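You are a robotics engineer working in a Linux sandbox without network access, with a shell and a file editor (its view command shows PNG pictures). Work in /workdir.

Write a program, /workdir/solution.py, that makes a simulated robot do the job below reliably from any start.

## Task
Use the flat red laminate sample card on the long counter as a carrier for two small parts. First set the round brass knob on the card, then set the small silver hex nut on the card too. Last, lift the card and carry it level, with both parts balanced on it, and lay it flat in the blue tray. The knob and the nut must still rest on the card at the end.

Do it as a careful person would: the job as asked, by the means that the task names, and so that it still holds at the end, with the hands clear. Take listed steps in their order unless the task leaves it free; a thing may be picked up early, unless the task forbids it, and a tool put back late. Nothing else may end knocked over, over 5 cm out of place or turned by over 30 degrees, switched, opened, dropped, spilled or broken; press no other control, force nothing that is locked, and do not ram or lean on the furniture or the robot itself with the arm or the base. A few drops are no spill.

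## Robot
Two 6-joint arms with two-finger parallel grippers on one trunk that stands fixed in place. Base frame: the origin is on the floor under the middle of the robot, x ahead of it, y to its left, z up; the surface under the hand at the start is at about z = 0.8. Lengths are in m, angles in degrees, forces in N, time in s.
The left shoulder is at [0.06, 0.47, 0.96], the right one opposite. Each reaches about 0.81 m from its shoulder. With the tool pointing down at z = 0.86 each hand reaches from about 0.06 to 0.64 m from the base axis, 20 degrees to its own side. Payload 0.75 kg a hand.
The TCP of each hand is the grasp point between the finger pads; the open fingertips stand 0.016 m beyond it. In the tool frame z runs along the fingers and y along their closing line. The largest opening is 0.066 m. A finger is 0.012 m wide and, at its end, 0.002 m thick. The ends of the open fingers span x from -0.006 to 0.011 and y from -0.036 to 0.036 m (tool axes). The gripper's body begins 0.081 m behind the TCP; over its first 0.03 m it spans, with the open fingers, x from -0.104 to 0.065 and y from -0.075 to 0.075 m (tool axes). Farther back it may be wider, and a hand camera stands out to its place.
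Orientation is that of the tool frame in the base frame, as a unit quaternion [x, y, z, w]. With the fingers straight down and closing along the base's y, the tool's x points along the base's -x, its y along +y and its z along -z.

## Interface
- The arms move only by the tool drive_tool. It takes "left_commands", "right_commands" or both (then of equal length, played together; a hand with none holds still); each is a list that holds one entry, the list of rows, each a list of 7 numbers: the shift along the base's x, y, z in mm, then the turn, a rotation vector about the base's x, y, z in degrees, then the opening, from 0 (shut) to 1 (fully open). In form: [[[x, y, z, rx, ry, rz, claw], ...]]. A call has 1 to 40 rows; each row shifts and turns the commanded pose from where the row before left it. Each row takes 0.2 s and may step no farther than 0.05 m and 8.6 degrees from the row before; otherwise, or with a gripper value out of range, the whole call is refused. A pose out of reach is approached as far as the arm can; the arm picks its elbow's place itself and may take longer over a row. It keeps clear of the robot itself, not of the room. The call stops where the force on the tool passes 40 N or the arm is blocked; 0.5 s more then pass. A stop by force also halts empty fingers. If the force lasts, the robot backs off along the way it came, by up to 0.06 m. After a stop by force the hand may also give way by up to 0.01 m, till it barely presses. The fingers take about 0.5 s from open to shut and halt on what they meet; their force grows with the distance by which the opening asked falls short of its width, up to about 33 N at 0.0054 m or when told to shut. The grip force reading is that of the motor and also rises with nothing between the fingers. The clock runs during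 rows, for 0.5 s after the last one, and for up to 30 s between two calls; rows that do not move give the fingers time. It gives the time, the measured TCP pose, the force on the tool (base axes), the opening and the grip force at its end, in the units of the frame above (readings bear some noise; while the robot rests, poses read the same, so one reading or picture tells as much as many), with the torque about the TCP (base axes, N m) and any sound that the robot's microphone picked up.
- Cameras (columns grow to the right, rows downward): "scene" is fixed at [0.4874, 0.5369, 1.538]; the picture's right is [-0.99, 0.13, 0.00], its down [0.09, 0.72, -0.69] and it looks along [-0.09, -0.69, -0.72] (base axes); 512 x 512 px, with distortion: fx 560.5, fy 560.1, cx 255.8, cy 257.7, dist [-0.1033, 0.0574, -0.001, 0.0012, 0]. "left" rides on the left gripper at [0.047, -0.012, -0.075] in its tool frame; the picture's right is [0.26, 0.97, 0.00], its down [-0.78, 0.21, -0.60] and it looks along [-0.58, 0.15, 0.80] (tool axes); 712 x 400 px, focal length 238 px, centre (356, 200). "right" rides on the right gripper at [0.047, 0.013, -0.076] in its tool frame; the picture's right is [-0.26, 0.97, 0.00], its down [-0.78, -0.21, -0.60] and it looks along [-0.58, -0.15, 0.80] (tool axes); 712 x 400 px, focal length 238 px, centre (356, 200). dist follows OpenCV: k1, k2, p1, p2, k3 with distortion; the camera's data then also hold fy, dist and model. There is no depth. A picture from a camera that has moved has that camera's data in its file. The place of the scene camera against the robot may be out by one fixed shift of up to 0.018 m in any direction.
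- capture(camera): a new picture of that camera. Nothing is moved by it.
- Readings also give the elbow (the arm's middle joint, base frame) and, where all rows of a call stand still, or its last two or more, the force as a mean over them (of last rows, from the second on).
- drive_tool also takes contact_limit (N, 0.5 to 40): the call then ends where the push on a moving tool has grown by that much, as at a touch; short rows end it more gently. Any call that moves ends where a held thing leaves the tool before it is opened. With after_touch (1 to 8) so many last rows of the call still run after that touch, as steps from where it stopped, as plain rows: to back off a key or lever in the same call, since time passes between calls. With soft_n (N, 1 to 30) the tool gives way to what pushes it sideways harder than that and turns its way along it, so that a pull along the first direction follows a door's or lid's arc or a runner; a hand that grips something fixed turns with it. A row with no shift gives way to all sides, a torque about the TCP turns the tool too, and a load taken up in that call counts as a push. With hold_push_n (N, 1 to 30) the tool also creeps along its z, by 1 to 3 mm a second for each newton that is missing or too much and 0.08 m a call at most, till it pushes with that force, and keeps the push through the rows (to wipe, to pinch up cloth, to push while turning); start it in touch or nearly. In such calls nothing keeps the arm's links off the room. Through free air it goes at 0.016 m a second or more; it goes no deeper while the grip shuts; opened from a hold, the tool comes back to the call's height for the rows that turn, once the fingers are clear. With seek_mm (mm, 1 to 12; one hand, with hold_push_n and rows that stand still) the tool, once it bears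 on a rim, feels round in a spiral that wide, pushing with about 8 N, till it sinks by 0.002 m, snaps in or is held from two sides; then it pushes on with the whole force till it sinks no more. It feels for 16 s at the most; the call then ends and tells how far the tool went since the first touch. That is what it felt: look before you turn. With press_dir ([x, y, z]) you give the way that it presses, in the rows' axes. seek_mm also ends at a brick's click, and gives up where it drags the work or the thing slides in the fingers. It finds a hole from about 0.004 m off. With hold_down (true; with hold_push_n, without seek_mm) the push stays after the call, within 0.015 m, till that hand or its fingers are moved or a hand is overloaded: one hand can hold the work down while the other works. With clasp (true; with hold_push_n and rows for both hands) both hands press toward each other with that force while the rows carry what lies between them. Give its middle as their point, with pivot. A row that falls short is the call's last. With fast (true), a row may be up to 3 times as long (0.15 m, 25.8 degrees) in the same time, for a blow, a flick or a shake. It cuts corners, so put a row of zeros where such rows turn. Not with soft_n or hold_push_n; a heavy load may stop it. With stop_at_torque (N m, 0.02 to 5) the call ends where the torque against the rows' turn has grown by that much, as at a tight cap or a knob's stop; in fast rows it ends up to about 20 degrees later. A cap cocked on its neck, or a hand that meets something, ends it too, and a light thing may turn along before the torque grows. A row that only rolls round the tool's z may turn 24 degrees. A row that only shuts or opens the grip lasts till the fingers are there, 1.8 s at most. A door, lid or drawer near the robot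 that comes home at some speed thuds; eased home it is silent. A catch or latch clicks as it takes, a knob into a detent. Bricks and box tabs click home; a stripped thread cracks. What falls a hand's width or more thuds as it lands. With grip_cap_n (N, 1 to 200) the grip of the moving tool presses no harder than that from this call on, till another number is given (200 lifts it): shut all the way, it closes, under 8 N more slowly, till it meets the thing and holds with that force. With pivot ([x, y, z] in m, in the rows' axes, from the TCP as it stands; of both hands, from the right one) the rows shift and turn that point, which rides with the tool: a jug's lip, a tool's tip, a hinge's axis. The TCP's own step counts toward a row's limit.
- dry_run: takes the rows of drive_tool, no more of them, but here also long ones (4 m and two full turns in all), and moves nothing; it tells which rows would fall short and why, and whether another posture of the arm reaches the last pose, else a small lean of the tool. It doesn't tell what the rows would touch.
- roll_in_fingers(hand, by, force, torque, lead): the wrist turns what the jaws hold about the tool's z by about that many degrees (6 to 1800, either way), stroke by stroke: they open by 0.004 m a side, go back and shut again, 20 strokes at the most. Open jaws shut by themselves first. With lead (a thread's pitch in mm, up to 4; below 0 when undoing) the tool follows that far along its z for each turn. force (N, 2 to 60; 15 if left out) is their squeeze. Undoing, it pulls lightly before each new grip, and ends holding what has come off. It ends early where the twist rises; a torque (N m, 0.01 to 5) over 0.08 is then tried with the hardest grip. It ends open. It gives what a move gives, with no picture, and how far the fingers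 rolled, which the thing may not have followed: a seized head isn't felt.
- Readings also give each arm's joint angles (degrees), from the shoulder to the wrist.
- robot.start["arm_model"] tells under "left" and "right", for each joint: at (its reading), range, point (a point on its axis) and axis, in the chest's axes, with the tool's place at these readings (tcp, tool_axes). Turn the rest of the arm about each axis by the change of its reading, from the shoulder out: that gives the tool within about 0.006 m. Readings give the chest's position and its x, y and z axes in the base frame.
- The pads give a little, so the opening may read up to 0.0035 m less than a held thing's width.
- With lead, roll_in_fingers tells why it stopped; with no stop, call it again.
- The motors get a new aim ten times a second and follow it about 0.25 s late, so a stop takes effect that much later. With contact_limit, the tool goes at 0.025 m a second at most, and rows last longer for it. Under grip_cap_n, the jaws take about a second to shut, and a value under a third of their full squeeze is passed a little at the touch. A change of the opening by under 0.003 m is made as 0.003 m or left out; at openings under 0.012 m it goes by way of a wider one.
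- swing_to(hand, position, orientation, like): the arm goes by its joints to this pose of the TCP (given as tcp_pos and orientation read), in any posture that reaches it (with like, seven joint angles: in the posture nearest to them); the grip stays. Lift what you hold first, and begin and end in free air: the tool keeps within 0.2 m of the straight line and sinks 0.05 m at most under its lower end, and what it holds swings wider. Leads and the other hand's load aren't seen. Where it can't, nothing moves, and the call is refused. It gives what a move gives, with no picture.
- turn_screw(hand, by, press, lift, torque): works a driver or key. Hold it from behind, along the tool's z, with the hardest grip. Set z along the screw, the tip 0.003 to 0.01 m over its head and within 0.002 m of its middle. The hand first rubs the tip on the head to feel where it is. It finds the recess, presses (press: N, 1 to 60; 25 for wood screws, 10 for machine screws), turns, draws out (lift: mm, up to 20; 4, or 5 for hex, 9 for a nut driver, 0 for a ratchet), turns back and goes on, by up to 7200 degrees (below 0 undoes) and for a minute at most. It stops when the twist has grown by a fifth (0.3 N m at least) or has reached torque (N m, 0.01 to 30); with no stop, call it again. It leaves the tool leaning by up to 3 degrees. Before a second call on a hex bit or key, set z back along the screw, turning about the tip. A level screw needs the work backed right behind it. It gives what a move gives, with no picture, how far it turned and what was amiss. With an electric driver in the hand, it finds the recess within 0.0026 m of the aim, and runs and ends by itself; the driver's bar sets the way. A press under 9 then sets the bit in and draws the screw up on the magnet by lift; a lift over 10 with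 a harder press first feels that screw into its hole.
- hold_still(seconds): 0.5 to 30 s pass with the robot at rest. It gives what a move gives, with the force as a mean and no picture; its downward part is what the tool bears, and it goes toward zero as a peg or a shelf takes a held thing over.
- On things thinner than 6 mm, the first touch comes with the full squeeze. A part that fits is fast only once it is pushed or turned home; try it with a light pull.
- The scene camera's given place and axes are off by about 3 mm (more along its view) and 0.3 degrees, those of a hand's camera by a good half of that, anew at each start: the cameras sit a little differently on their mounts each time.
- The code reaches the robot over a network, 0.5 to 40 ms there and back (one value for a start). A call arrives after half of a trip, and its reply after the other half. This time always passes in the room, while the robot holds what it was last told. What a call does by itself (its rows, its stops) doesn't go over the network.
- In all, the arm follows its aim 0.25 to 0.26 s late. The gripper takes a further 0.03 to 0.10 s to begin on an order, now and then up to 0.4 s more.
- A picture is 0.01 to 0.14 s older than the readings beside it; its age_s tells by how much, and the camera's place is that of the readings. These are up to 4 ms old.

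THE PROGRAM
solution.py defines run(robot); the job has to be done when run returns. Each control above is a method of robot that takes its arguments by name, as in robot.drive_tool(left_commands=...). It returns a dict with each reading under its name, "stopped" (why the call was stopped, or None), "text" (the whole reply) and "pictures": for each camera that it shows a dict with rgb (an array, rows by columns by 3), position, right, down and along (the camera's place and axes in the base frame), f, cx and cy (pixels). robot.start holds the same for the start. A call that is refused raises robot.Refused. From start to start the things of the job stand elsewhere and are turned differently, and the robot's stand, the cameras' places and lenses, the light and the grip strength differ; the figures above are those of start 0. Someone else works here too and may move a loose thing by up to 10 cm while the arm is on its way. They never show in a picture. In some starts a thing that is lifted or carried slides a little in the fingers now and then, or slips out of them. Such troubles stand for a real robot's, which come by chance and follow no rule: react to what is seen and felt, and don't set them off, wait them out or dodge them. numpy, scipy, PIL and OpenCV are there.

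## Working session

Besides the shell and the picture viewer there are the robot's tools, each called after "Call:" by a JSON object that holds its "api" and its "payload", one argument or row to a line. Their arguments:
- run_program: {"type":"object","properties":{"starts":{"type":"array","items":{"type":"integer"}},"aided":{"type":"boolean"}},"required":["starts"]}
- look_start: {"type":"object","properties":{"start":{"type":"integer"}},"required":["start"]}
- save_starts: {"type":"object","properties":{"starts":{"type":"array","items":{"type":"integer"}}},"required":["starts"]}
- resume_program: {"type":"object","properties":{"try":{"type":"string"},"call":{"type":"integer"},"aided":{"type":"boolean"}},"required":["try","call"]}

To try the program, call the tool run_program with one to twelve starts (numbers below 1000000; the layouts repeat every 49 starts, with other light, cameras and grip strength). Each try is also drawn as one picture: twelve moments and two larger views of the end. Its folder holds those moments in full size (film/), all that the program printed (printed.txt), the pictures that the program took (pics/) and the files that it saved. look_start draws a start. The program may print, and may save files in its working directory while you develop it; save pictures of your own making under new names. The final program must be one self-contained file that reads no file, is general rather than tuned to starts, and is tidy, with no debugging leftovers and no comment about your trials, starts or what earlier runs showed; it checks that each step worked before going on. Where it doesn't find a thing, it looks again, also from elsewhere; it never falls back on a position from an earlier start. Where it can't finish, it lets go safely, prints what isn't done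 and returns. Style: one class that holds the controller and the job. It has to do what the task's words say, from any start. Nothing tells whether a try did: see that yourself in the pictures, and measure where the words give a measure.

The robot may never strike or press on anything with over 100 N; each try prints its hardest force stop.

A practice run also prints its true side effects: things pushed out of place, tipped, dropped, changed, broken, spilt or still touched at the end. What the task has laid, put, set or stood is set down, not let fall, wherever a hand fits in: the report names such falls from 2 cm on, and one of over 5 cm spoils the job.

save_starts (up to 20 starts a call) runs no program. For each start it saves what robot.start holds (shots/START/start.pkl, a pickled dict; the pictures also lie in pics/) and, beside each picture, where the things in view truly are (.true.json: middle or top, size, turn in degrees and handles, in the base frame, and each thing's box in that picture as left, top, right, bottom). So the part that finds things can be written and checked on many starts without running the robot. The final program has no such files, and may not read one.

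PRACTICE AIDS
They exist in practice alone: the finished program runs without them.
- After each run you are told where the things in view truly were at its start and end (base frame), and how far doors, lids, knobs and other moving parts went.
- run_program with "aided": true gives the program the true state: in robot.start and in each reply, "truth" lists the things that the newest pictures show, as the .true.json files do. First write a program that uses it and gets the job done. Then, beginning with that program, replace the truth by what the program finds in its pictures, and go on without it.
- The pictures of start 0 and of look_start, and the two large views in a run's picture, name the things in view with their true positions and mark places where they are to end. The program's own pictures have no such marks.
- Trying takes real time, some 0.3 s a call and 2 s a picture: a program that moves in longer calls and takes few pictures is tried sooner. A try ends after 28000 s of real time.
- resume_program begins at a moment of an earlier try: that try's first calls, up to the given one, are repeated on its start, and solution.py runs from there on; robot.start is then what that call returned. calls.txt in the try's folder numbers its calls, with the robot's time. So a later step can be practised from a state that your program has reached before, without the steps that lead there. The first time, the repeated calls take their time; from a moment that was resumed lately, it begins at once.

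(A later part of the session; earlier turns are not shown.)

```bash
cd /workdir && ls && wc -l sol.py && cat sol.py | sed -n 1,420p
```

```text
an1.py
an2.py
an3.py
an4.py
an5.py
an6.py
an7.py
col.py
dev.py
devq.py
drop.py
e1.py
e2.py
e3.py
e_left.png
e_right.png
ex2lib.py
exlib.py
kin.py
lag.pkl
lagdata.py
lagfit.py
lagfit2.py
lagfit3.py
lg.py
lst.py
m.jpg
m.png
m0.jpg
m12.jpg
m24.jpg
m36.jpg
m48.jpg
mock.py
mont.py
moves.py
nutf.pkl
obs.pkl
pics
rel.py
runs
shots
slides.py
slips.py
sol.py
sol_v1.py
sol_v2.py
sol_v3.py
solution.py
start0
t.py
t1.py
t2.py
t3.py
t4.py
t5.py
t6.py
t7.py
t8.py
vis0.py
vis1.py
1037 sol.py
"""Set a brass knob and a hex nut on the red card, then carry the card level into the blue tray.

Lengths are in metres and angles in radians. A hand pose is [x, y, z, heading, tilt]: x, y is the
place of the pads, z the height of the fingertips, and the fingers lean by tilt toward heading.
The closing line is always level, so a thing set down with the tilt it was taken with lies flat.
"""
from types import SimpleNamespace as Record

import cv2
import numpy as np
from scipy.linalg import block_diag
from scipy.ndimage import map_coordinates
from scipy.spatial.transform import Rotation

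DEG = np.pi / 180
UP = np.array([0, 0, 1.0, 0, 0])
COUNTER = 0.8
TRAY_FLOOR = 0.004
SIDES = {"left": 1, "right": -1}
PARTS = ("knob", "nut")
JOB = ("tray", "card") + PARTS

# half: half sizes of the footprint; corners: of that footprint (4 is a rectangle);
# layers: (scale, height) of the outline that the cameras see; cell: step of the search grid;
# tolerance: of its edges in pixels; margin: how far the hand keeps from it;
# fit: the cost of gripping it askew, which repeats with symmetry.
SHAPES = {
    "card": Record(half=(0.0425, 0.0275), corners=4, height=0.006, layers=((1, 0), (1, 0.006)),
                   cell=0.002, turns=np.arange(0, 180, 5) * DEG, tolerance=0.7, margin=0.012,
                   fit=1e3, symmetry=np.pi, opening=0.066, shut=0.046, grip_height=0, widths=(0.049, 0.058)),
    "knob": Record(half=(0.016, 0.016), corners=36, height=0.026,
                   layers=((1, 0), (1, 0.0055), (0.8, 0.0085)),
                   cell=0.0015, turns=[0], tolerance=1.5, margin=0.012, certain=0.7,
                   fit=0, symmetry=np.pi, opening=0.05, shut=0, grip_height=0.0145, widths=(0.008, 0.019)),
    "nut": Record(half=(0.0092, 0.0092), corners=6, height=0.007, layers=((1, 0.007),),
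                  cell=0.001, turns=[0], tolerance=0.9, margin=0.012, certain=0.8,
                  fit=10, symmetry=np.pi / 3, opening=0.034, shut=0, grip_height=0, widths=(0.011, 0.02)),
    "tray": Record(half=(0.13, 0.08), corners=4, height=0.04, layers=((1, 0), (1, 0.04)),
                   cell=0.004, turns=np.arange(0, 180, 4) * DEG, tolerance=1.5, margin=0.025),
    "sander": Record(half=(0.061, 0.061), corners=36, height=0.118, layers=((1, 0.112),),
                     cell=0.004, turns=[0], margin=0.05),
}
SLOTS = {"knob": -0.018, "nut": 0.026}
WEIGHTS = {"card": 4, "knob": 6, "nut": 1}

# The hand, in tool axes. FINGER is the outline of one finger, with y counted from its pad.
FULL_OPENING = 0.066
PAD = np.array([0.0045, 0, 0.0125])
TIP = np.array([0.0085, 0, 0.018])
FINGER = np.array([[0.0148, 0.0162, -0.0154], [0.0085, 0.0024, 0.0163], [0.0085, 0, 0.0163],
                   [-0.001, 0, 0.0163], [-0.0191, 0.005, -0.0334]])
FINGER_BACK = np.array([[8.5, 2, 18], [-1, 2, 18], [10, 5, 8], [-4, 4, 8], [12, 9, 0], [-7, 6, 0],
                        [15, 16, -15], [-12, 10, -15], [18, 24, -33], [-19, 16, -33],
                        [22, 30, -55], [-25, 30, -55]]) / 1000
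BODY = np.array([[x, y, z] for x in (-0.104, -0.02, 0.065) for y in (-0.075, -0.025, 0.025, 0.075)
                 for z in (-0.081, -0.125, -0.17)])
UPPER_ARM, FOREARM, WRIST = 0.306, 0.3, 0.2
EASY_REACH, LONG_REACH, FULL_REACH = 0.54, 0.583, 0.598
TILTS = np.arange(0, 51, 5) * DEG
HEADINGS = np.arange(0, 360, 15) * DEG

# The joints: how far their zeros may be off, and how far they trail their command.
ZERO_SPREAD = np.array([1.2, 0.9, 0.9, 3.0, 2.5, 1.5]) * DEG
PLAY = np.array([0.1, 0.25, 0.25, 0.5, 0.5, 0.4]) * DEG
FRICTION = np.array([0.15, 0.15, 0.4, 0.1, 0.19, 0.17]) * DEG
FRICTION_PER_LEVER = np.array([0, 2.0, 0, 0, 0, 0]) * DEG
SAG_PER_LEVER = np.array([0, 2.6, 1.45, 0, 0.9, 0]) * DEG

CRUISE, SKIM, HEADROOM = COUNTER + 0.15, COUNTER + 0.01, 0.014
WIDE_LOOK, FAR_LOOK, NEAR_LOOK = 0.22, 0.1, 0.035
SWEEP = [("left", 0.42, 0.05), ("left", 0.58, 0.12), ("left", 0.42, 0.22), ("right", 0.56, -0.08),
         ("right", 0.38, -0.1), ("right", 0.45, -0.3)]
STAGES = [np.array([x, y]) for x in np.arange(0.38, 0.5, 0.035) for y in np.arange(-4, 5) * 0.03]
EDGE_SAMPLES = 120
ROUNDS = 20


class CardCarrier:
    """Finds the things, controls the two arms and does the job. A step that fails raises
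    RuntimeError; the job then looks at everything again and goes on from what it sees."""

    def __init__(self, robot):
        self.robot = robot
        self.reading = robot.start
        self.arms = {hand: self.build_arm(hand) for hand in SIDES}
        self.colours = {camera: self.counter_colour(picture)
                        for camera, picture in robot.start["pictures"].items()}
        self.things = {}
        self.mirages, self.setbacks, self.attempt = [], [], None
        self.scene_shift, self.mapped = np.zeros(2), False
        self.plain_end = 0

    # ---------------------------------------------------------------- kinematics

    def build_arm(self, hand):
        start = self.robot.start
        model, picture = start["arm_model"][hand], start["pictures"][hand]
        chest = np.array(start["chest position"])
        joints = [i for i, axis in enumerate(model["axis"]) if any(axis)]
        axes = np.array(model["axis"])[joints]
        points = np.array(model["point"])[joints] + chest
        position, turn = self.tool_reading(hand)
        camera = self.camera_model(picture)
        arm = Record(
            hand=hand, axes=axes / np.linalg.norm(axes, axis=1, keepdims=True), points=points,
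            shoulder=points[1], home=np.radians(model["at"])[joints],
            limits=np.radians(model["range"])[joints].T, tcp=model["tcp"] + chest,
            tool=Rotation.from_matrix(np.transpose(model["tool_axes"])).as_matrix(),
            lens_position=(camera.position - position) @ turn, lens_axes=turn.T @ camera.axes,
            lens_shift=None, zeros=np.zeros(6), spread=np.diag(ZERO_SPREAD ** 2),
            trail=np.zeros(6), opening=FULL_OPENING, parked=False,
            held=None, grip=None, refuge=None)
        arm.joints = self.inverse(arm, position, turn, arm.home)
        arm.command = self.command_for(arm, arm.joints, 0)
        arm.goal = self.hand_pose(arm)
        return arm

    def tool_reading(self, hand):
        return (np.array(self.reading[hand + "_tcp_pos"]),
                Rotation.from_quat(self.reading[hand + "_orientation"]).as_matrix())

    @staticmethod
    def forward(arm, joints):
        """The tool's position, axes and Jacobian at these joint angles."""
        turn, shift, axes, points = np.eye(3), np.zeros(3), [], []
        for axis, point, angle in zip(arm.axes, arm.points, joints - arm.home):
            axes.append(turn @ axis)
            points.append(turn @ point + shift)
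            step = cv2.Rodrigues(axis * angle)[0]
            shift = shift + turn @ (point - step @ point)
            turn = turn @ step
        position = turn @ arm.tcp + shift
        jacobian = np.hstack([np.cross(axes, position - points), axes]).T
        return position, turn @ arm.tool, jacobian

    def inverse(self, arm, position, turn, joints):
        for _ in range(80):
            here, axes, jacobian = self.forward(arm, joints)
            error = np.r_[position - here, Rotation.from_matrix(turn @ axes.T).as_rotvec()]
            if np.abs(error).max() < 2e-5:
                return joints
            step = np.linalg.solve(jacobian.T @ jacobian + 1e-6 * np.eye(6), jacobian.T @ error)
            joints = np.clip(joints + step / max(1, np.abs(step).max() / 0.3), *arm.limits)
        raise RuntimeError(f"the {arm.hand} arm cannot take the pose")

    @staticmethod
    def tool_frame(pose):
        """The TCP and the tool's axes for a hand pose or an array of them."""
        angles = np.stack([pose[..., 3], np.pi - pose[..., 4]], -1)
        turn = Rotation.from_euler("ZY", angles).as_matrix()
        inset = np.concatenate([(turn @ PAD)[..., :2], (turn @ TIP)[..., 2:]], -1)
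        return pose[..., :3] - inset, turn

    def hand_pose(self, arm):
        """Where the hand truly is, as far as the readings and the learnt joint zeros tell."""
        position, turn, _ = self.forward(arm, arm.joints + arm.zeros)
        heading = self.heading(arm, np.arctan2(-turn[0, 1], turn[1, 1]))
        return np.r_[(position + turn @ PAD)[:2], (position + turn @ TIP)[2], heading,
                     np.arcsin(-turn[2, 0])]

    def heading(self, arm, angle):
        """The same direction, counted so that the wrist never has to turn the long way round."""
        ahead = -SIDES[arm.hand] * np.pi / 4
        return ahead + self.wrapped(angle - ahead)

    def backed(self, pose, distance):
        """The pose drawn back along the fingers, so that the hand's camera sees its spot."""
        return pose - np.r_[self.tool_frame(pose)[1] @ [0.25 * distance, 0, distance], 0, 0]

    @staticmethod
    def wrapped(angle, period=2 * np.pi):
        return (angle + period / 2) % period - period / 2

    # ---------------------------------------------------------------- motion

    def command_for(self, arm, joints, way):
        """The tool pose to ask for, so that joints which are going this way stop at these angles."""
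        lever = self.forward(arm, joints)[2][2]
        lead = way * (FRICTION + FRICTION_PER_LEVER * np.abs(lever)) + SAG_PER_LEVER * lever
        return self.forward(arm, joints + lead + arm.trail)[:2]

    def send(self, arm, steps, openings=()):
        """Plays the steps, updates the arm's joints and returns why it was stopped, if it was."""
        openings = np.r_[openings, [arm.opening] * (len(steps) - len(openings))]
        rows = np.c_[steps, np.clip(openings / FULL_OPENING, 0, 1)].tolist()
        before = arm.joints
        for first in range(0, len(rows), 40):
            self.reading = self.robot.drive_tool(**{arm.hand + "_commands": [rows[first:first + 40]]})
            if self.reading["stopped"]:
                break
        seed = np.radians(np.delete(self.reading[arm.hand + "_joint angles"], 2))
        arm.joints = self.inverse(arm, *self.tool_reading(arm.hand), seed)
        arm.spread += np.diag(PLAY ** 2 * min(1, np.abs(arm.joints - before).max() / (30 * DEG)))
        if self.reading["stopped"]:
            arm.command = self.command_for(arm, arm.joints, 0)
            arm.goal = self.hand_pose(arm)
        return self.reading["stopped"]

    def waypoints(self, arm, poses, pace):
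        """Joint readings along straight paths of the wrist, kept within the arm's reach."""
        joints, path = arm.joints + arm.zeros, []
        for start, end in zip([arm.goal] + poses, poses):
            change = np.abs(end - start)
            count = int(max(np.linalg.norm(change[:3]), change[3:].max() / 4) / pace)
            shares = np.linspace(0, 1, count + 2)[:, None]
            positions, turns = self.tool_frame(start + shares * (end - start))
            wrists = positions - WRIST * turns[..., 2] - arm.shoulder
            wrists = wrists[0] + shares * (wrists[-1] - wrists[0])
            room = np.sqrt(FULL_REACH ** 2 - wrists[:, 2] ** 2)
            wrists[:, :2] *= np.minimum(1, room / np.hypot(*wrists.T[:2]))[:, None]
            for wrist, turn in zip(wrists[1:], turns[1:]):
                joints = self.inverse(arm, arm.shoulder + wrist + WRIST * turn[:, 2], turn, joints)
                path.append(joints - arm.zeros)
        return path

    def follow(self, arm, path):
        """Drives the joints along a path; returns why the arm was stopped, if it was."""
        steps, last, way = [], arm.joints, np.zeros(6)
        for joints in path:
            going = np.abs(joints - last) > 0.08 * DEG
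            way, last = np.where(going, np.sign(joints - last), way), np.where(going, joints, last)
            position, turn = self.command_for(arm, joints, way)
            shift = 1000 * (position - arm.command[0])
            spin = Rotation.from_matrix(turn @ arm.command[1].T).as_rotvec(degrees=True)
            count = 1 + int(max(np.linalg.norm(shift) / 45, np.linalg.norm(spin) / 8))
            steps += [np.r_[shift, spin] / count] * count
            arm.command = position, turn
        stopped = self.send(arm, steps + [np.zeros(6)])
        if arm.held and not self.holds(arm):
            raise RuntimeError(f"the {arm.held} slipped out of the fingers")
        return stopped

    def move(self, arm, *poses, pace=0.03, free=True):
        """Moves through the poses by about pace a row. In free air, the error at the end corrects
        the next lead. A stretched arm's friction reads as a force, so it may go on after a stop."""
        arm.parked, poses = False, list(poses)
        for _ in range(4):
            path, arm.goal = self.waypoints(arm, poses, pace), poses[-1].copy()
            if not self.follow(arm, path):
                break
            position, turn = self.tool_reading(arm.hand)
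            if np.linalg.norm(position - WRIST * turn[:, 2] - arm.shoulder) < EASY_REACH:
                raise RuntimeError(f"the {arm.hand} arm ran into something")
            pace = min(pace, 0.01)
            poses = poses[np.argmin([np.abs(pose - arm.goal)[:3].sum() for pose in poses]):]
        else:
            raise RuntimeError(f"the {arm.hand} arm is blocked")
        if free:
            error = path[-1] - arm.joints
            if arm.goal[2] < CRUISE and self.forward(arm, arm.joints)[2][2] @ error < -0.012:
                raise RuntimeError(f"something holds the {arm.hand} hand up")
            arm.trail += 0.35 * np.clip(error, -DEG, DEG)

    def set_fingers(self, arm, *openings):
        """Leads the fingers through these openings, one a row, and gives them time to get there."""
        if openings != (arm.opening,):
            arm.opening = openings[-1]
            if self.send(arm, np.zeros((len(openings) + 3, 6)), openings[:-1]):
                self.send(arm, np.zeros((4, 6)))

    def holds(self, arm):
        low, high = SHAPES[arm.held].widths
        return (low < self.reading[arm.hand + "_width"] < high
                and self.reading[arm.hand + "_finger_force"] > 8)

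    def travel(self, arm, pose, distance):
        """Brings an empty hand, over everything on the counter, to that distance from the pose."""
        for other in self.arms.values():
            if other is not arm:
                self.park(other)
        target = self.backed(pose, distance)
        if np.linalg.norm((target - arm.goal) * [1, 1, 0, 0.1, 0]) > 0.08:
            self.rise(arm)
            above = self.backed(pose, max(distance, FAR_LOOK))
            if above[2] < CRUISE:
                self.move(arm, above + (CRUISE - above[2]) * UP)
        self.move(arm, target, pace=0.02)

    def rise(self, arm):
        missing = CRUISE - arm.goal[2]
        if missing > 0.005:
            pose = self.backed(arm.goal, 0.7 * missing)
            self.move(arm, pose + (CRUISE - pose[2]) * UP, pace=0.02)

    def park(self, arm):
        if not arm.parked:
            side = SIDES[arm.hand]
            self.rise(arm)
            self.move(arm, np.array([0.12, 0.22 * side, COUNTER + 0.22, -70 * DEG * side, 0]))
            arm.parked = True

    def touch_down(self, arm, pose):
        """Lowers the hand in short steps till it is held up, then takes the push off it.
        Returns how far above the pose that was."""
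        self.move(arm, pose + 0.016 * UP, pace=0.012)
        self.move(arm, pose + 0.009 * UP, pace=0.004)
        behind = 0
        for height in np.arange(0.006, -0.025, -0.003):
            self.move(arm, pose + height * UP, pace=0.004, free=False)
            reached = self.hand_pose(arm)[2] - pose[2]
            if behind > 0.003 and reached - height > 0.006:
                self.follow(arm, [arm.joints])
                arm.goal[2] = pose[2] + reached
                return reached
            behind = reached - height
        raise RuntimeError("nothing bears the hand where the surface should be")

    # ---------------------------------------------------------------- pictures

    @staticmethod
    def camera_model(picture):
        axes = np.transpose([picture["right"], picture["down"], picture["along"]])
        dist = picture.get("dist", np.zeros(5))
        return Record(position=np.array(picture["position"]),
                      axes=Rotation.from_matrix(axes).as_matrix(),
                      focal=np.array([picture["f"], picture.get("fy", picture["f"])]),
                      centre=np.array([picture["cx"], picture["cy"]]),
                      radial=[dist[4], dist[1], dist[0], 1])

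    @staticmethod
    def project(view, points):
        local = (points - view.position) @ view.axes
        flat = local[..., :2] / np.maximum(local[..., 2:], 1e-3)
        radius = np.minimum((flat ** 2).sum(-1, keepdims=True), 1)
        return flat * np.polyval(view.radial, radius) * view.focal + view.centre

    @staticmethod
    def sample(image, pixels):
        """The image's values at these pixels; zero outside it."""
        return cv2.remap(np.float32(image), np.float32(pixels), None, cv2.INTER_LINEAR)

    @staticmethod
    def chroma(rgb):
        """Redness, yellowness and brightness, as logarithms that shade does not change."""
        level = np.log(cv2.GaussianBlur(np.float32(rgb), (0, 0), 0.8) + 4)
        return np.dstack([level[..., 0] - level[..., 1], level[..., 1] - level[..., 2],
                          level[..., 1]])

    @staticmethod
    def plane(xs, ys, height):
        return np.stack(np.meshgrid(xs, ys, height), -1)[:, :, 0]

    def counter_colour(self, picture):
        """The commonest warm colour where the counter is; all others are judged against it."""
        grid = self.plane(np.linspace(0.35, 0.75, 40), np.linspace(-0.4, 0.4, 60), COUNTER)
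        seen = self.sample(self.chroma(picture["rgb"]),
                           self.project(self.camera_model(picture), grid)).reshape(-1, 3)
        seen = seen[(seen[:, 2] > 3.9) & (np.abs(seen[:, 0] - seen[:, 1]) < 0.3), :2]
        seen = seen[seen.sum(1) > np.percentile(seen.sum(1), 90) - 0.15]
        return np.r_[np.median(seen, 0), 0]

    def look(self, camera):
        picture = self.robot.capture(camera=camera)["pictures"][camera]
        view = self.camera_model(picture)
        view.rgb, view.arm = np.float32(picture["rgb"]), self.arms.get(camera)
        red, yellow, view.level = np.moveaxis(self.chroma(view.rgb) - self.colours[camera], -1, 0)
        view.warmth = red + yellow
        view.masks = {
            "counter": (view.warmth > -0.2) & (np.abs(red - yellow) < 0.13) & (view.level > 3.7),
            "card": (red - yellow > 0.19) & (red > 0) & (view.level > 3),
            "knob": (yellow > 0.3) & (yellow - red > 0.2),
            "tray": view.warmth < -0.5,
            "sander": (np.abs(red - yellow - 0.21) < 0.13) & (view.warmth > -0.25)}
        if view.arm:
            arm = view.arm
            turn = view.axes @ arm.lens_axes.T
            view.joints = self.inverse(arm, view.position - turn @ arm.lens_position, turn,
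                                       arm.joints)
            if arm.lens_shift is None:
                arm.lens_shift = self.lens_shift(view)
            self.aim(view, arm.zeros)
        else:
            view.position[:2] += self.scene_shift
        return view

    def aim(self, view, zeros):
        """Puts a hand's camera where it is if the joints' zeros are these."""
        arm = view.arm
        position, turn, _ = self.forward(arm, view.joints + zeros)
        view.position = position + turn @ (arm.lens_position + arm.lens_shift)
        view.axes = turn @ arm.lens_axes

    @staticmethod
    def solve(misfit, state, prior, information, tolerance):
        """Robust least squares with a prior. Returns the state, its information and the misfits."""
        for _ in range(4):
            errors = misfit(state)
            slopes = np.transpose([misfit(state + 1e-5 * unit) - errors
                                   for unit in np.eye(len(state))]) / 1e-5
            weights = 1 / (1 + (errors / tolerance) ** 2) ** 2
            weights *= min(1, 16 / max(weights.sum(), 1)) / (0.5 * tolerance) ** 2
            total = information + slopes.T @ (slopes * weights[:, None])
            state = state - np.linalg.solve(
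                total, slopes.T @ (weights * errors) + information @ (state - prior))
        return state, total, misfit(state)

    def lens_shift(self, view):
        """How the camera sits on its mount, from where it sees the outline of the fingers."""
        arm = view.arm
        lens = Record(**{**vars(view), "position": arm.lens_position, "axes": arm.lens_axes})
        finger = FINGER + [0, self.reading[arm.hand + "_width"] / 2, 0]
        points = np.array([np.linspace(*(finger[i:i + 2] * [1, side, 1]), 18)[3:-3]
                           for side in (-1, 1) for i in (0, 2, 3)])
        shift = np.zeros(3)
        for reach in (12, 6, 3):
            pixels = self.project(lens, points - shift)
            along = pixels[:, -1:] - pixels[:, :1]
            normals = along[..., ::-1] * [1, -1] / np.linalg.norm(along, axis=-1, keepdims=True)
            steps = np.arange(-reach, reach + 0.1, 0.25)
            lines = pixels[:, :, None] + steps[:, None] * normals[:, :, None]
            levels = self.sample(view.level, lines.reshape(-1, len(steps), 2))
            contrast = np.abs(levels[:, 4:] - levels[:, :-4])
            found = pixels + steps[2 + contrast.argmax(1)].reshape(6, -1, 1) * normals
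            clear = contrast.max(1) > 0.15

            def misfit(state):
                return ((self.project(lens, points - state) - found) * normals).sum(-1).ravel()[clear]

            shift = self.solve(misfit, shift, np.zeros(3), np.eye(3) / 0.002 ** 2, reach / 3)[0]
        return shift
```

```bash
cd /workdir && sed -n 420,760p sol.py
```

```text
        return shift

    # ---------------------------------------------------------------- finding things

    @staticmethod
    def footprint(name):
        shape = SHAPES[name]
        if shape.corners == 4:
            return np.array([[1, 1], [-1, 1], [-1, -1], [1, -1]]) * shape.half
        angles = np.arange(shape.corners) * 2 * np.pi / shape.corners
        return np.c_[np.cos(angles), np.sin(angles)] * shape.half

    @staticmethod
    def turned(points, angle):
        x, y, cos, sin = points[..., 0], points[..., 1], np.cos(angle), np.sin(angle)
        return np.stack([cos * x - sin * y, sin * x + cos * y], -1)

    def local(self, thing, points):
        return self.turned(points - thing.xy, -thing.yaw)

    def inset(self, thing, points):
        """How far these places lie inside the thing's footprint; negative outside it."""
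        shape, local = SHAPES[thing.name], self.local(thing, points)
        if shape.corners == 4:
            return (shape.half - np.abs(local)).min(-1)
        return shape.half[0] - np.linalg.norm(local, axis=-1)

    def support(self, name, xy):
        """The height of what a thing lies on at this place."""
        card, tray = self.things.get("card"), self.things.get("tray")
        if name in PARTS and card and self.inset(card, xy) > 0:
            return card.base + SHAPES["card"].height
        if name in PARTS + ("card",) and tray and self.inset(tray, xy) > 0:
            return COUNTER + TRAY_FLOOR
        return COUNTER

    @staticmethod
    def evidence(view, name):
        """1 where the picture shows the thing's colour, -1 where it shows a surface under it."""
        under = ["counter"] + ["tray"] * (name != "tray") + ["card"] * (name in PARTS)
        bare = np.any([view.masks[surface] for surface in under], 0)
        return np.where(view.masks.get(name, False), 1.0, -1.0 * bare)

    def outline(self, thing, place):
        """Points of the thing's visible body when it lies at place, which is x, y and yaw."""
        flat = self.turned(self.footprint(thing.name), place[2])
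        return np.vstack([np.c_[place[:2] + scale * flat, np.full(len(flat), thing.base + height)]
                          for scale, height in SHAPES[thing.name].layers])

    def silhouette_scores(self, view, guess, grid):
        """For each yaw, how well the thing's colour fills its silhouette and ends around it."""
        shape = SHAPES[guess.name]
        evidence = self.sample(self.evidence(view, guess.name), self.project(view, grid))
        margin = 0.4 * min(shape.half) / shape.cell
        for yaw in shape.turns:
            rays = self.outline(guess, np.r_[guess.xy, yaw]) - view.position
            shadow = view.position + rays * (grid[0, 0, 2] - view.position[2]) / rays[:, 2:]
            corners = (shadow[:, :2] - guess.xy) / shape.cell
            size = int(np.abs(corners).max() + margin + 2)
            outside = np.ones((2 * size + 1, 2 * size + 1), np.uint8)
            cv2.fillConvexPoly(outside, cv2.convexHull(np.int32(16 * (corners + size))), 0, shift=4)
            gap = cv2.distanceTransform(outside, cv2.DIST_L2, 3)
            inside, band = gap == 0, (gap > 0.2 * margin) & (gap < margin)
            kernel = inside / inside.sum() - band / band.sum()
            yield yaw, cv2.filter2D(evidence, -1, kernel, borderType=cv2.BORDER_CONSTANT)

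    def ring_scores(self, view, grid):
        """How much each place looks like a dark hole in an even, grey ring on a bare surface."""
        layers = np.dstack([np.log(view.rgb[..., 1] + 4), view.warmth, -self.evidence(view, "nut")])
        top = cv2.GaussianBlur(self.sample(layers, self.project(view, grid)), (0, 0), 0.9)
        compass = self.turned(np.array([1, 0]), np.arange(8) * np.pi / 4) / SHAPES["nut"].cell
        ring, band = (np.array([np.roll(top, np.int32(np.round(radius * way)), (0, 1))
                                for way in compass]) for radius in (0.0059, 0.014))
        level, warmth, _ = np.moveaxis(ring.mean(0), -1, 0)
        around = np.median(band[..., :2], 0)
        score = (np.minimum((ring[..., 0].min(0) - top[..., 0]) / 0.7, 1)
                 + np.minimum(np.abs(around[..., 1] - warmth) / 0.24, 0.5) + band[..., 2].mean(0)
                 - 3 * np.maximum(ring[..., 0].std(0) - 0.1, 0)
                 - 2 * np.maximum(around[..., 0] - level - 0.7, 0)
                 - 2 * np.maximum(np.abs(warmth + 0.2) - 0.25, 0))
        yield 0, cv2.GaussianBlur(score, (0, 0), 0.5) - 1.3

    def hexagon_yaw(self, view, nut):
        """Where the nut's corners point, from how its colour ends around its top."""
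        angles = np.arange(72) * 5 * DEG
        spokes = np.linspace(0.006, 0.011, 11)[:, None, None] * np.c_[np.cos(angles), np.sin(angles)]
        points = np.dstack([nut.xy + spokes, np.full((11, 72), nut.base + SHAPES["nut"].height)])
        colours = self.sample(view.rgb, self.project(view, points))
        unlike = np.linalg.norm(colours - np.median(colours[0], 0), axis=-1)
        reach = -(unlike / (unlike[-3:].mean(0) + 5)).clip(0, 1).sum(0)
        return np.angle(reach @ np.exp(6j * angles)) / 6

    def search(self, view, name, centre, radius, pull):
        """The best match for the thing in a top view; pull favours places near the centre."""
        shape = SHAPES[name]
        thing = Record(name=name, xy=centre, base=self.support(name, centre) if pull else COUNTER,
                       score=-np.inf)
        ticks = np.arange(-radius, radius, shape.cell)
        grid = self.plane(centre[0] + ticks, centre[1] + ticks,
                          thing.base + np.mean(shape.layers, 0)[1])
        bias = (-pull * np.minimum(np.linalg.norm(grid[..., :2] - centre, axis=-1), 0.1)
                - 2 * (np.abs(grid[..., 0] - 0.53) > 0.29))
        for mirage in self.mirages:
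            if mirage.name == name and not view.arm:
                bias -= 0.4 * (np.linalg.norm(grid[..., :2] - mirage.xy, axis=-1) < 0.025)
        for yaw, score in (self.ring_scores(view, grid) if name == "nut"
                           else self.silhouette_scores(view, Record(**vars(thing)), grid)):
            peak = np.unravel_index((score + bias).argmax(), score.shape)
            if score[peak] + bias[peak] > thing.score:
                thing.xy, thing.yaw, thing.score = grid[peak][:2], yaw, score[peak] + bias[peak]
        thing.base = self.support(name, thing.xy)
        return thing

    def edges(self, view, thing, place, reach):
        """Looks for the thing's edge across its expected silhouette. Returns, for each edge
        found, the mix of outline points that it belongs to, its pixel and its normal."""
        pixels = self.project(view, self.outline(thing, place))
        hull = cv2.convexHull(np.float32(pixels), returnPoints=False).ravel()
        sides = pixels[np.roll(hull, -1)] - pixels[hull]
        lengths = np.linalg.norm(sides, axis=1)
        along = np.interp(np.linspace(0, lengths.sum(), EDGE_SAMPLES, endpoint=False),
                          np.r_[0, np.cumsum(lengths)], np.arange(len(hull) + 1))
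        side, share, unit = along.astype(int), along[:, None] % 1, np.eye(len(pixels))
        mix = unit[hull[side]] * (1 - share) + unit[np.roll(hull, -1)[side]] * share
        normals = (sides[:, ::-1] * [1, -1] / lengths[:, None])[side]
        steps = np.linspace(-reach, reach, 25)
        lines = (mix @ pixels)[:, None] + steps[:, None] * normals[:, None]
        colour = self.sample(view.rgb, lines)
        if thing.name != "nut":
            colour /= colour.sum(-1, keepdims=True) + 12
        inner, outer = colour[:, :3].mean(1), colour[:, -3:].mean(1)
        contrast = np.linalg.norm(inner - outer, axis=1) + 1e-6
        if thing.name == "nut":
            valid = 2 * np.linalg.norm(inner - np.median(inner, 0), axis=1) + 8 < contrast
        else:
            kind = self.sample(self.evidence(view, thing.name), lines)
            valid = (kind[:, :3].mean(1) > 0.6) & (kind[:, -3:].mean(1) < -0.6)
        cover = np.einsum("psc,pc->ps", colour - outer[:, None], inner - outer) / contrast[:, None] ** 2
        offsets = (cover.clip(-0.2, 1.2) - 0.5).sum(1) * (steps[1] - steps[0])
        return mix[valid], (mix @ pixels + offsets[:, None] * normals)[valid], normals[valid]

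    def refine(self, view, thing):
        """Fits the thing's silhouette and returns whether it fits. A hand's camera sees from it
        how high and how level it truly is, so that arm's joint zeros are fitted along."""
        arm = view.arm
        if thing.name == "nut":
            thing.yaw = self.hexagon_yaw(view, thing)
        prior = np.r_[thing.xy, thing.yaw, 0, arm.zeros if arm else []]
        information = np.diag(1 / np.array([0.03, 0.03, 0.3, 0.35]) ** 2)
        if arm:
            information = block_diag(information, np.linalg.inv(arm.spread))
        size = min(SHAPES[thing.name].half) * view.focal[0] / np.linalg.norm(
            view.position - np.r_[thing.xy, thing.base])
        state, thing.cover = prior, 0
        for share in (0.25, 0.2, 0.1, 0, 0):
            reach = max(share * size, min(4, 0.25 * size), 2)
            mix, found, normals = self.edges(view, thing, state[:3], reach)
            if len(mix) < 12:
                break

            def misfit(trial):
                if arm:
                    self.aim(view, trial[4:])
                expected = mix @ self.project(view, self.outline(thing, trial[:3]))
                return ((expected - found) * normals).sum(1) + trial[3]

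            tolerance = max(SHAPES[thing.name].tolerance, share * size / 2)
            state, total, errors = self.solve(misfit, state, prior, information, tolerance)
            thing.cover = np.sum(np.abs(errors) < tolerance) / EDGE_SAMPLES
        fits = thing.cover > 0.2
        if fits:
            thing.xy, thing.yaw = state[:2], state[2]
            if arm:
                arm.zeros, arm.spread = state[4:], np.linalg.inv(total)[4:, 4:]
        if arm:
            self.aim(view, arm.zeros)
        return fits

    def find(self, view, name):
        """Looks for the thing in a view, near its known place or else anywhere, and notes it."""
        known = self.things.get(name)
        if known:
            thing = self.search(view, name, known.xy, 0.14 + 1.5 * SHAPES[name].half[0], 1)
        else:
            thing = self.search(view, name, np.array([0.5, -0.1]), 0.52, 0)
        if thing.score < 0.6 or (view.arm or name not in PARTS) and not self.refine(view, thing):
            return None
        self.things[name] = thing
        return thing

    # ---------------------------------------------------------------- looking around

    def survey(self):
        """Finds all things anew: with the scene camera, then with the hands for any it misses."""
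        for arm in self.arms.values():
            self.park(arm)
        view = self.look("scene")
        self.things = {name: thing for name, thing in self.things.items() if name not in JOB}
        missing = [name for name in JOB if not self.find(view, name)]
        for hand, x, y in SWEEP:
            if missing:
                arm = self.arms[hand]
                self.travel(arm, self.facing(arm, np.array([x, y])), 0.17)
                view = self.look(hand)
                missing = [name for name in missing if not self.find(view, name)]
        if missing:
            raise RuntimeError(f"the {missing[0]} is nowhere to be seen")

    def find_sander(self):
        """Looks down on the left arm's part of the counter for the sander's high disc."""
        arm, middle = self.arms["left"], np.array([0.38, 0.34])
        self.travel(arm, self.facing(arm, middle), 0.3)
        sander = self.search(self.look("left"), "sander", middle, 0.3, 0)
        if sander.score > 0.6:
            self.things["sander"] = sander
        self.park(arm)

    def facing(self, arm, xy):
        """A comfortable pose from which to look at a place on the counter."""
        away = xy - arm.shoulder[:2]
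        tilt = np.interp(np.linalg.norm(away), [0.45, 0.7], [0, 35 * DEG])
        return np.r_[xy, COUNTER, np.arctan2(away[1], away[0]), tilt]

    def align_scene(self, arm, heading, tilt):
        """Shifts the scene camera so that it sees the tray where this hand sees it."""
        centre = self.things["tray"].xy - self.turned(np.array([0.015, 0]), heading)
        self.travel(arm, np.r_[centre, COUNTER, heading, tilt], WIDE_LOOK)
        near = self.find(self.look(arm.hand), "tray")
        self.park(arm)
        far = self.find(self.look("scene"), "tray")
        shift = near.xy - far.xy if near and far else np.zeros(2)
        if np.linalg.norm(shift) < 0.06:
            self.scene_shift += shift

    def nearest_arm(self, xy):
        return min(self.arms.values(), key=lambda arm: np.linalg.norm(arm.shoulder[:2] - xy))

    def spot(self, arm, name):
        """Measures the thing with the hand's camera; returns the view and how far it had moved."""
        before, view = self.things[name].xy, self.look(arm.hand)
        if not self.find(view, name):
            self.mirages.append(self.things[name])
            raise RuntimeError(f"the {name} is not where it was")
        return view, np.linalg.norm(self.things[name].xy - before)

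    def inspect(self, arm, heading, tilt):
        """Looks at the whole card: where it is, which end is plain and what rests on it.
        If a part that should be there is not to be seen, it looks from another side."""
        for attempt in range(4):
            card = self.things["card"]
            self.travel(arm, np.r_[card.xy, card.base, heading, tilt], FAR_LOOK)
            self.set_fingers(arm, FULL_OPENING)
            view, moved = self.spot(arm, "card")
            if moved > 0.02:
                continue
            card, missing = self.things["card"], []
            top = self.plane(np.linspace(-0.04, 0.04, 20), np.linspace(-0.025, 0.025, 12), 0)
            top = np.dstack([card.xy + self.turned(top, card.yaw), top[..., 2] + card.base + 0.006])
            red = self.sample(view.masks["card"], self.project(view, top)).mean(0)
            self.plain_end = card.yaw + (np.pi if red[:10].sum() > red[10:].sum() else 0)
            for name in PARTS:
                part = self.search(view, name, card.xy, 0.07, 0.1)
                if part.score > SHAPES[name].certain and self.refine(view, part):
                    self.things[name] = part
                elif self.inset(card, self.things[name].xy) > 0:
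                    missing.append(name)
            if not missing:
                return
            heading, tilt = self.facing(arm, card.xy)[3:] + [(-1) ** attempt * 35 * DEG, 0]
        raise RuntimeError("the card does not bear what it should")

    # ---------------------------------------------------------------- planning

    def on_card(self, name):
        """Whether the part rests wholly on the card."""
        return self.inset(self.things["card"], self.things[name].xy) > SHAPES[name].half[0] - 0.002

    def in_tray(self):
        card = self.things["card"]
        corners = card.xy + self.turned(self.footprint("card"), card.yaw)
        return self.inset(self.things["tray"], corners).min() > 0

    def load(self, name):
        """The parts that ride on this thing."""
        return [part for part in PARTS if name == "card" and self.on_card(part)]

    def grips(self, name):
        """Rows of x, y, z and cost: where the pads may go. The card is taken under the centre
        of mass of all that it bears; an empty one also by its ends, to gain reach."""
        thing, load = self.things[name], self.load(name)
        moment = sum(WEIGHTS[part] * self.local(thing, self.things[part].xy)[0] for part in load)
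        middle = moment / sum(WEIGHTS[part] for part in load + [name])
        offsets = (0, -0.028, 0.028) if name == "card" and not load else (0,)
        return np.array([[*thing.xy + self.turned(np.array([middle + offset, 0]), thing.yaw),
                          thing.base, 60 * abs(offset)] for offset in offsets])

    def destinations(self, name, stage=None):
        """Rows of x, y, z and cost: the places where the thing is to be set down."""
        card, tray = self.things["card"], self.things["tray"]
        if stage:
            return np.array([[*stage.xy, stage.base, 0]])
        if name == "card":
            return np.array([[*tray.xy + self.turned(np.array([along, 0]), tray.yaw),
                              COUNTER + TRAY_FLOOR, 20 * abs(along)]
                             for along in (0, -0.025, 0.025, -0.045, 0.045)])
        half, other = SHAPES[name].half[0], self.things[PARTS[name == "knob"]]
        limit = np.array(SHAPES["card"].half) - half - 0.005
        slots = self.plane(*np.linspace(-limit, limit, 21).T, 0)[..., :2].reshape(-1, 2)
        slots = card.xy + self.turned(slots, card.yaw)
        liked = card.xy + self.turned(np.array([SLOTS[name], 0]), self.plain_end)
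        crowding = np.maximum(0.016 + half + self.inset(other, slots), 0)
        best = (np.linalg.norm(slots - liked, axis=1) + 6 * crowding).argmin()
        height = card.base + SHAPES["card"].height + SHAPES[name].grip_height
        return np.array([[*slots[best], height, 0]])

    def hand_points(self, poses, opening):
        """Points on the outside of the hand, for each of these poses."""
        finger = FINGER_BACK + [0, opening / 2, 0]
        position, turn = self.tool_frame(poses)
        hand = np.vstack([finger, finger * [1, -1, 1], BODY])
        return position[:, None] + hand @ turn.transpose(0, 2, 1)

    def room(self, points, ignored, extra=0):
        """How far each set of points keeps from the things: 1 is enough, 0 is touching."""
        room = np.full(points.shape[:-1], np.inf)
        for name, thing in self.things.items():
            if name not in ignored:
                inset = self.inset(thing, points[..., :2])
                beside = np.abs(inset - 0.003) - 0.003 if name == "tray" else -inset
                above = points[..., 2] - thing.base - SHAPES[name].height
                room = np.minimum(room, np.maximum(beside / (SHAPES[name].margin + extra),
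                                                   above / HEADROOM))
        return room.min(-1)

    def options(self, arm, places, headings, tilts, opening, ignored):
        """All hand poses at these places, tilt by tilt, and how awkward each of them is."""
        poses = np.array([[*place[:3], self.heading(arm, heading), tilt, place[3]]
                          for tilt in tilts for place in places for heading in headings])
        poses, cost = poses[:, :5], poses[:, 5]
        position, turn = self.tool_frame(poses)
        wrist = position - WRIST * turn[..., 2] - arm.shoulder
```

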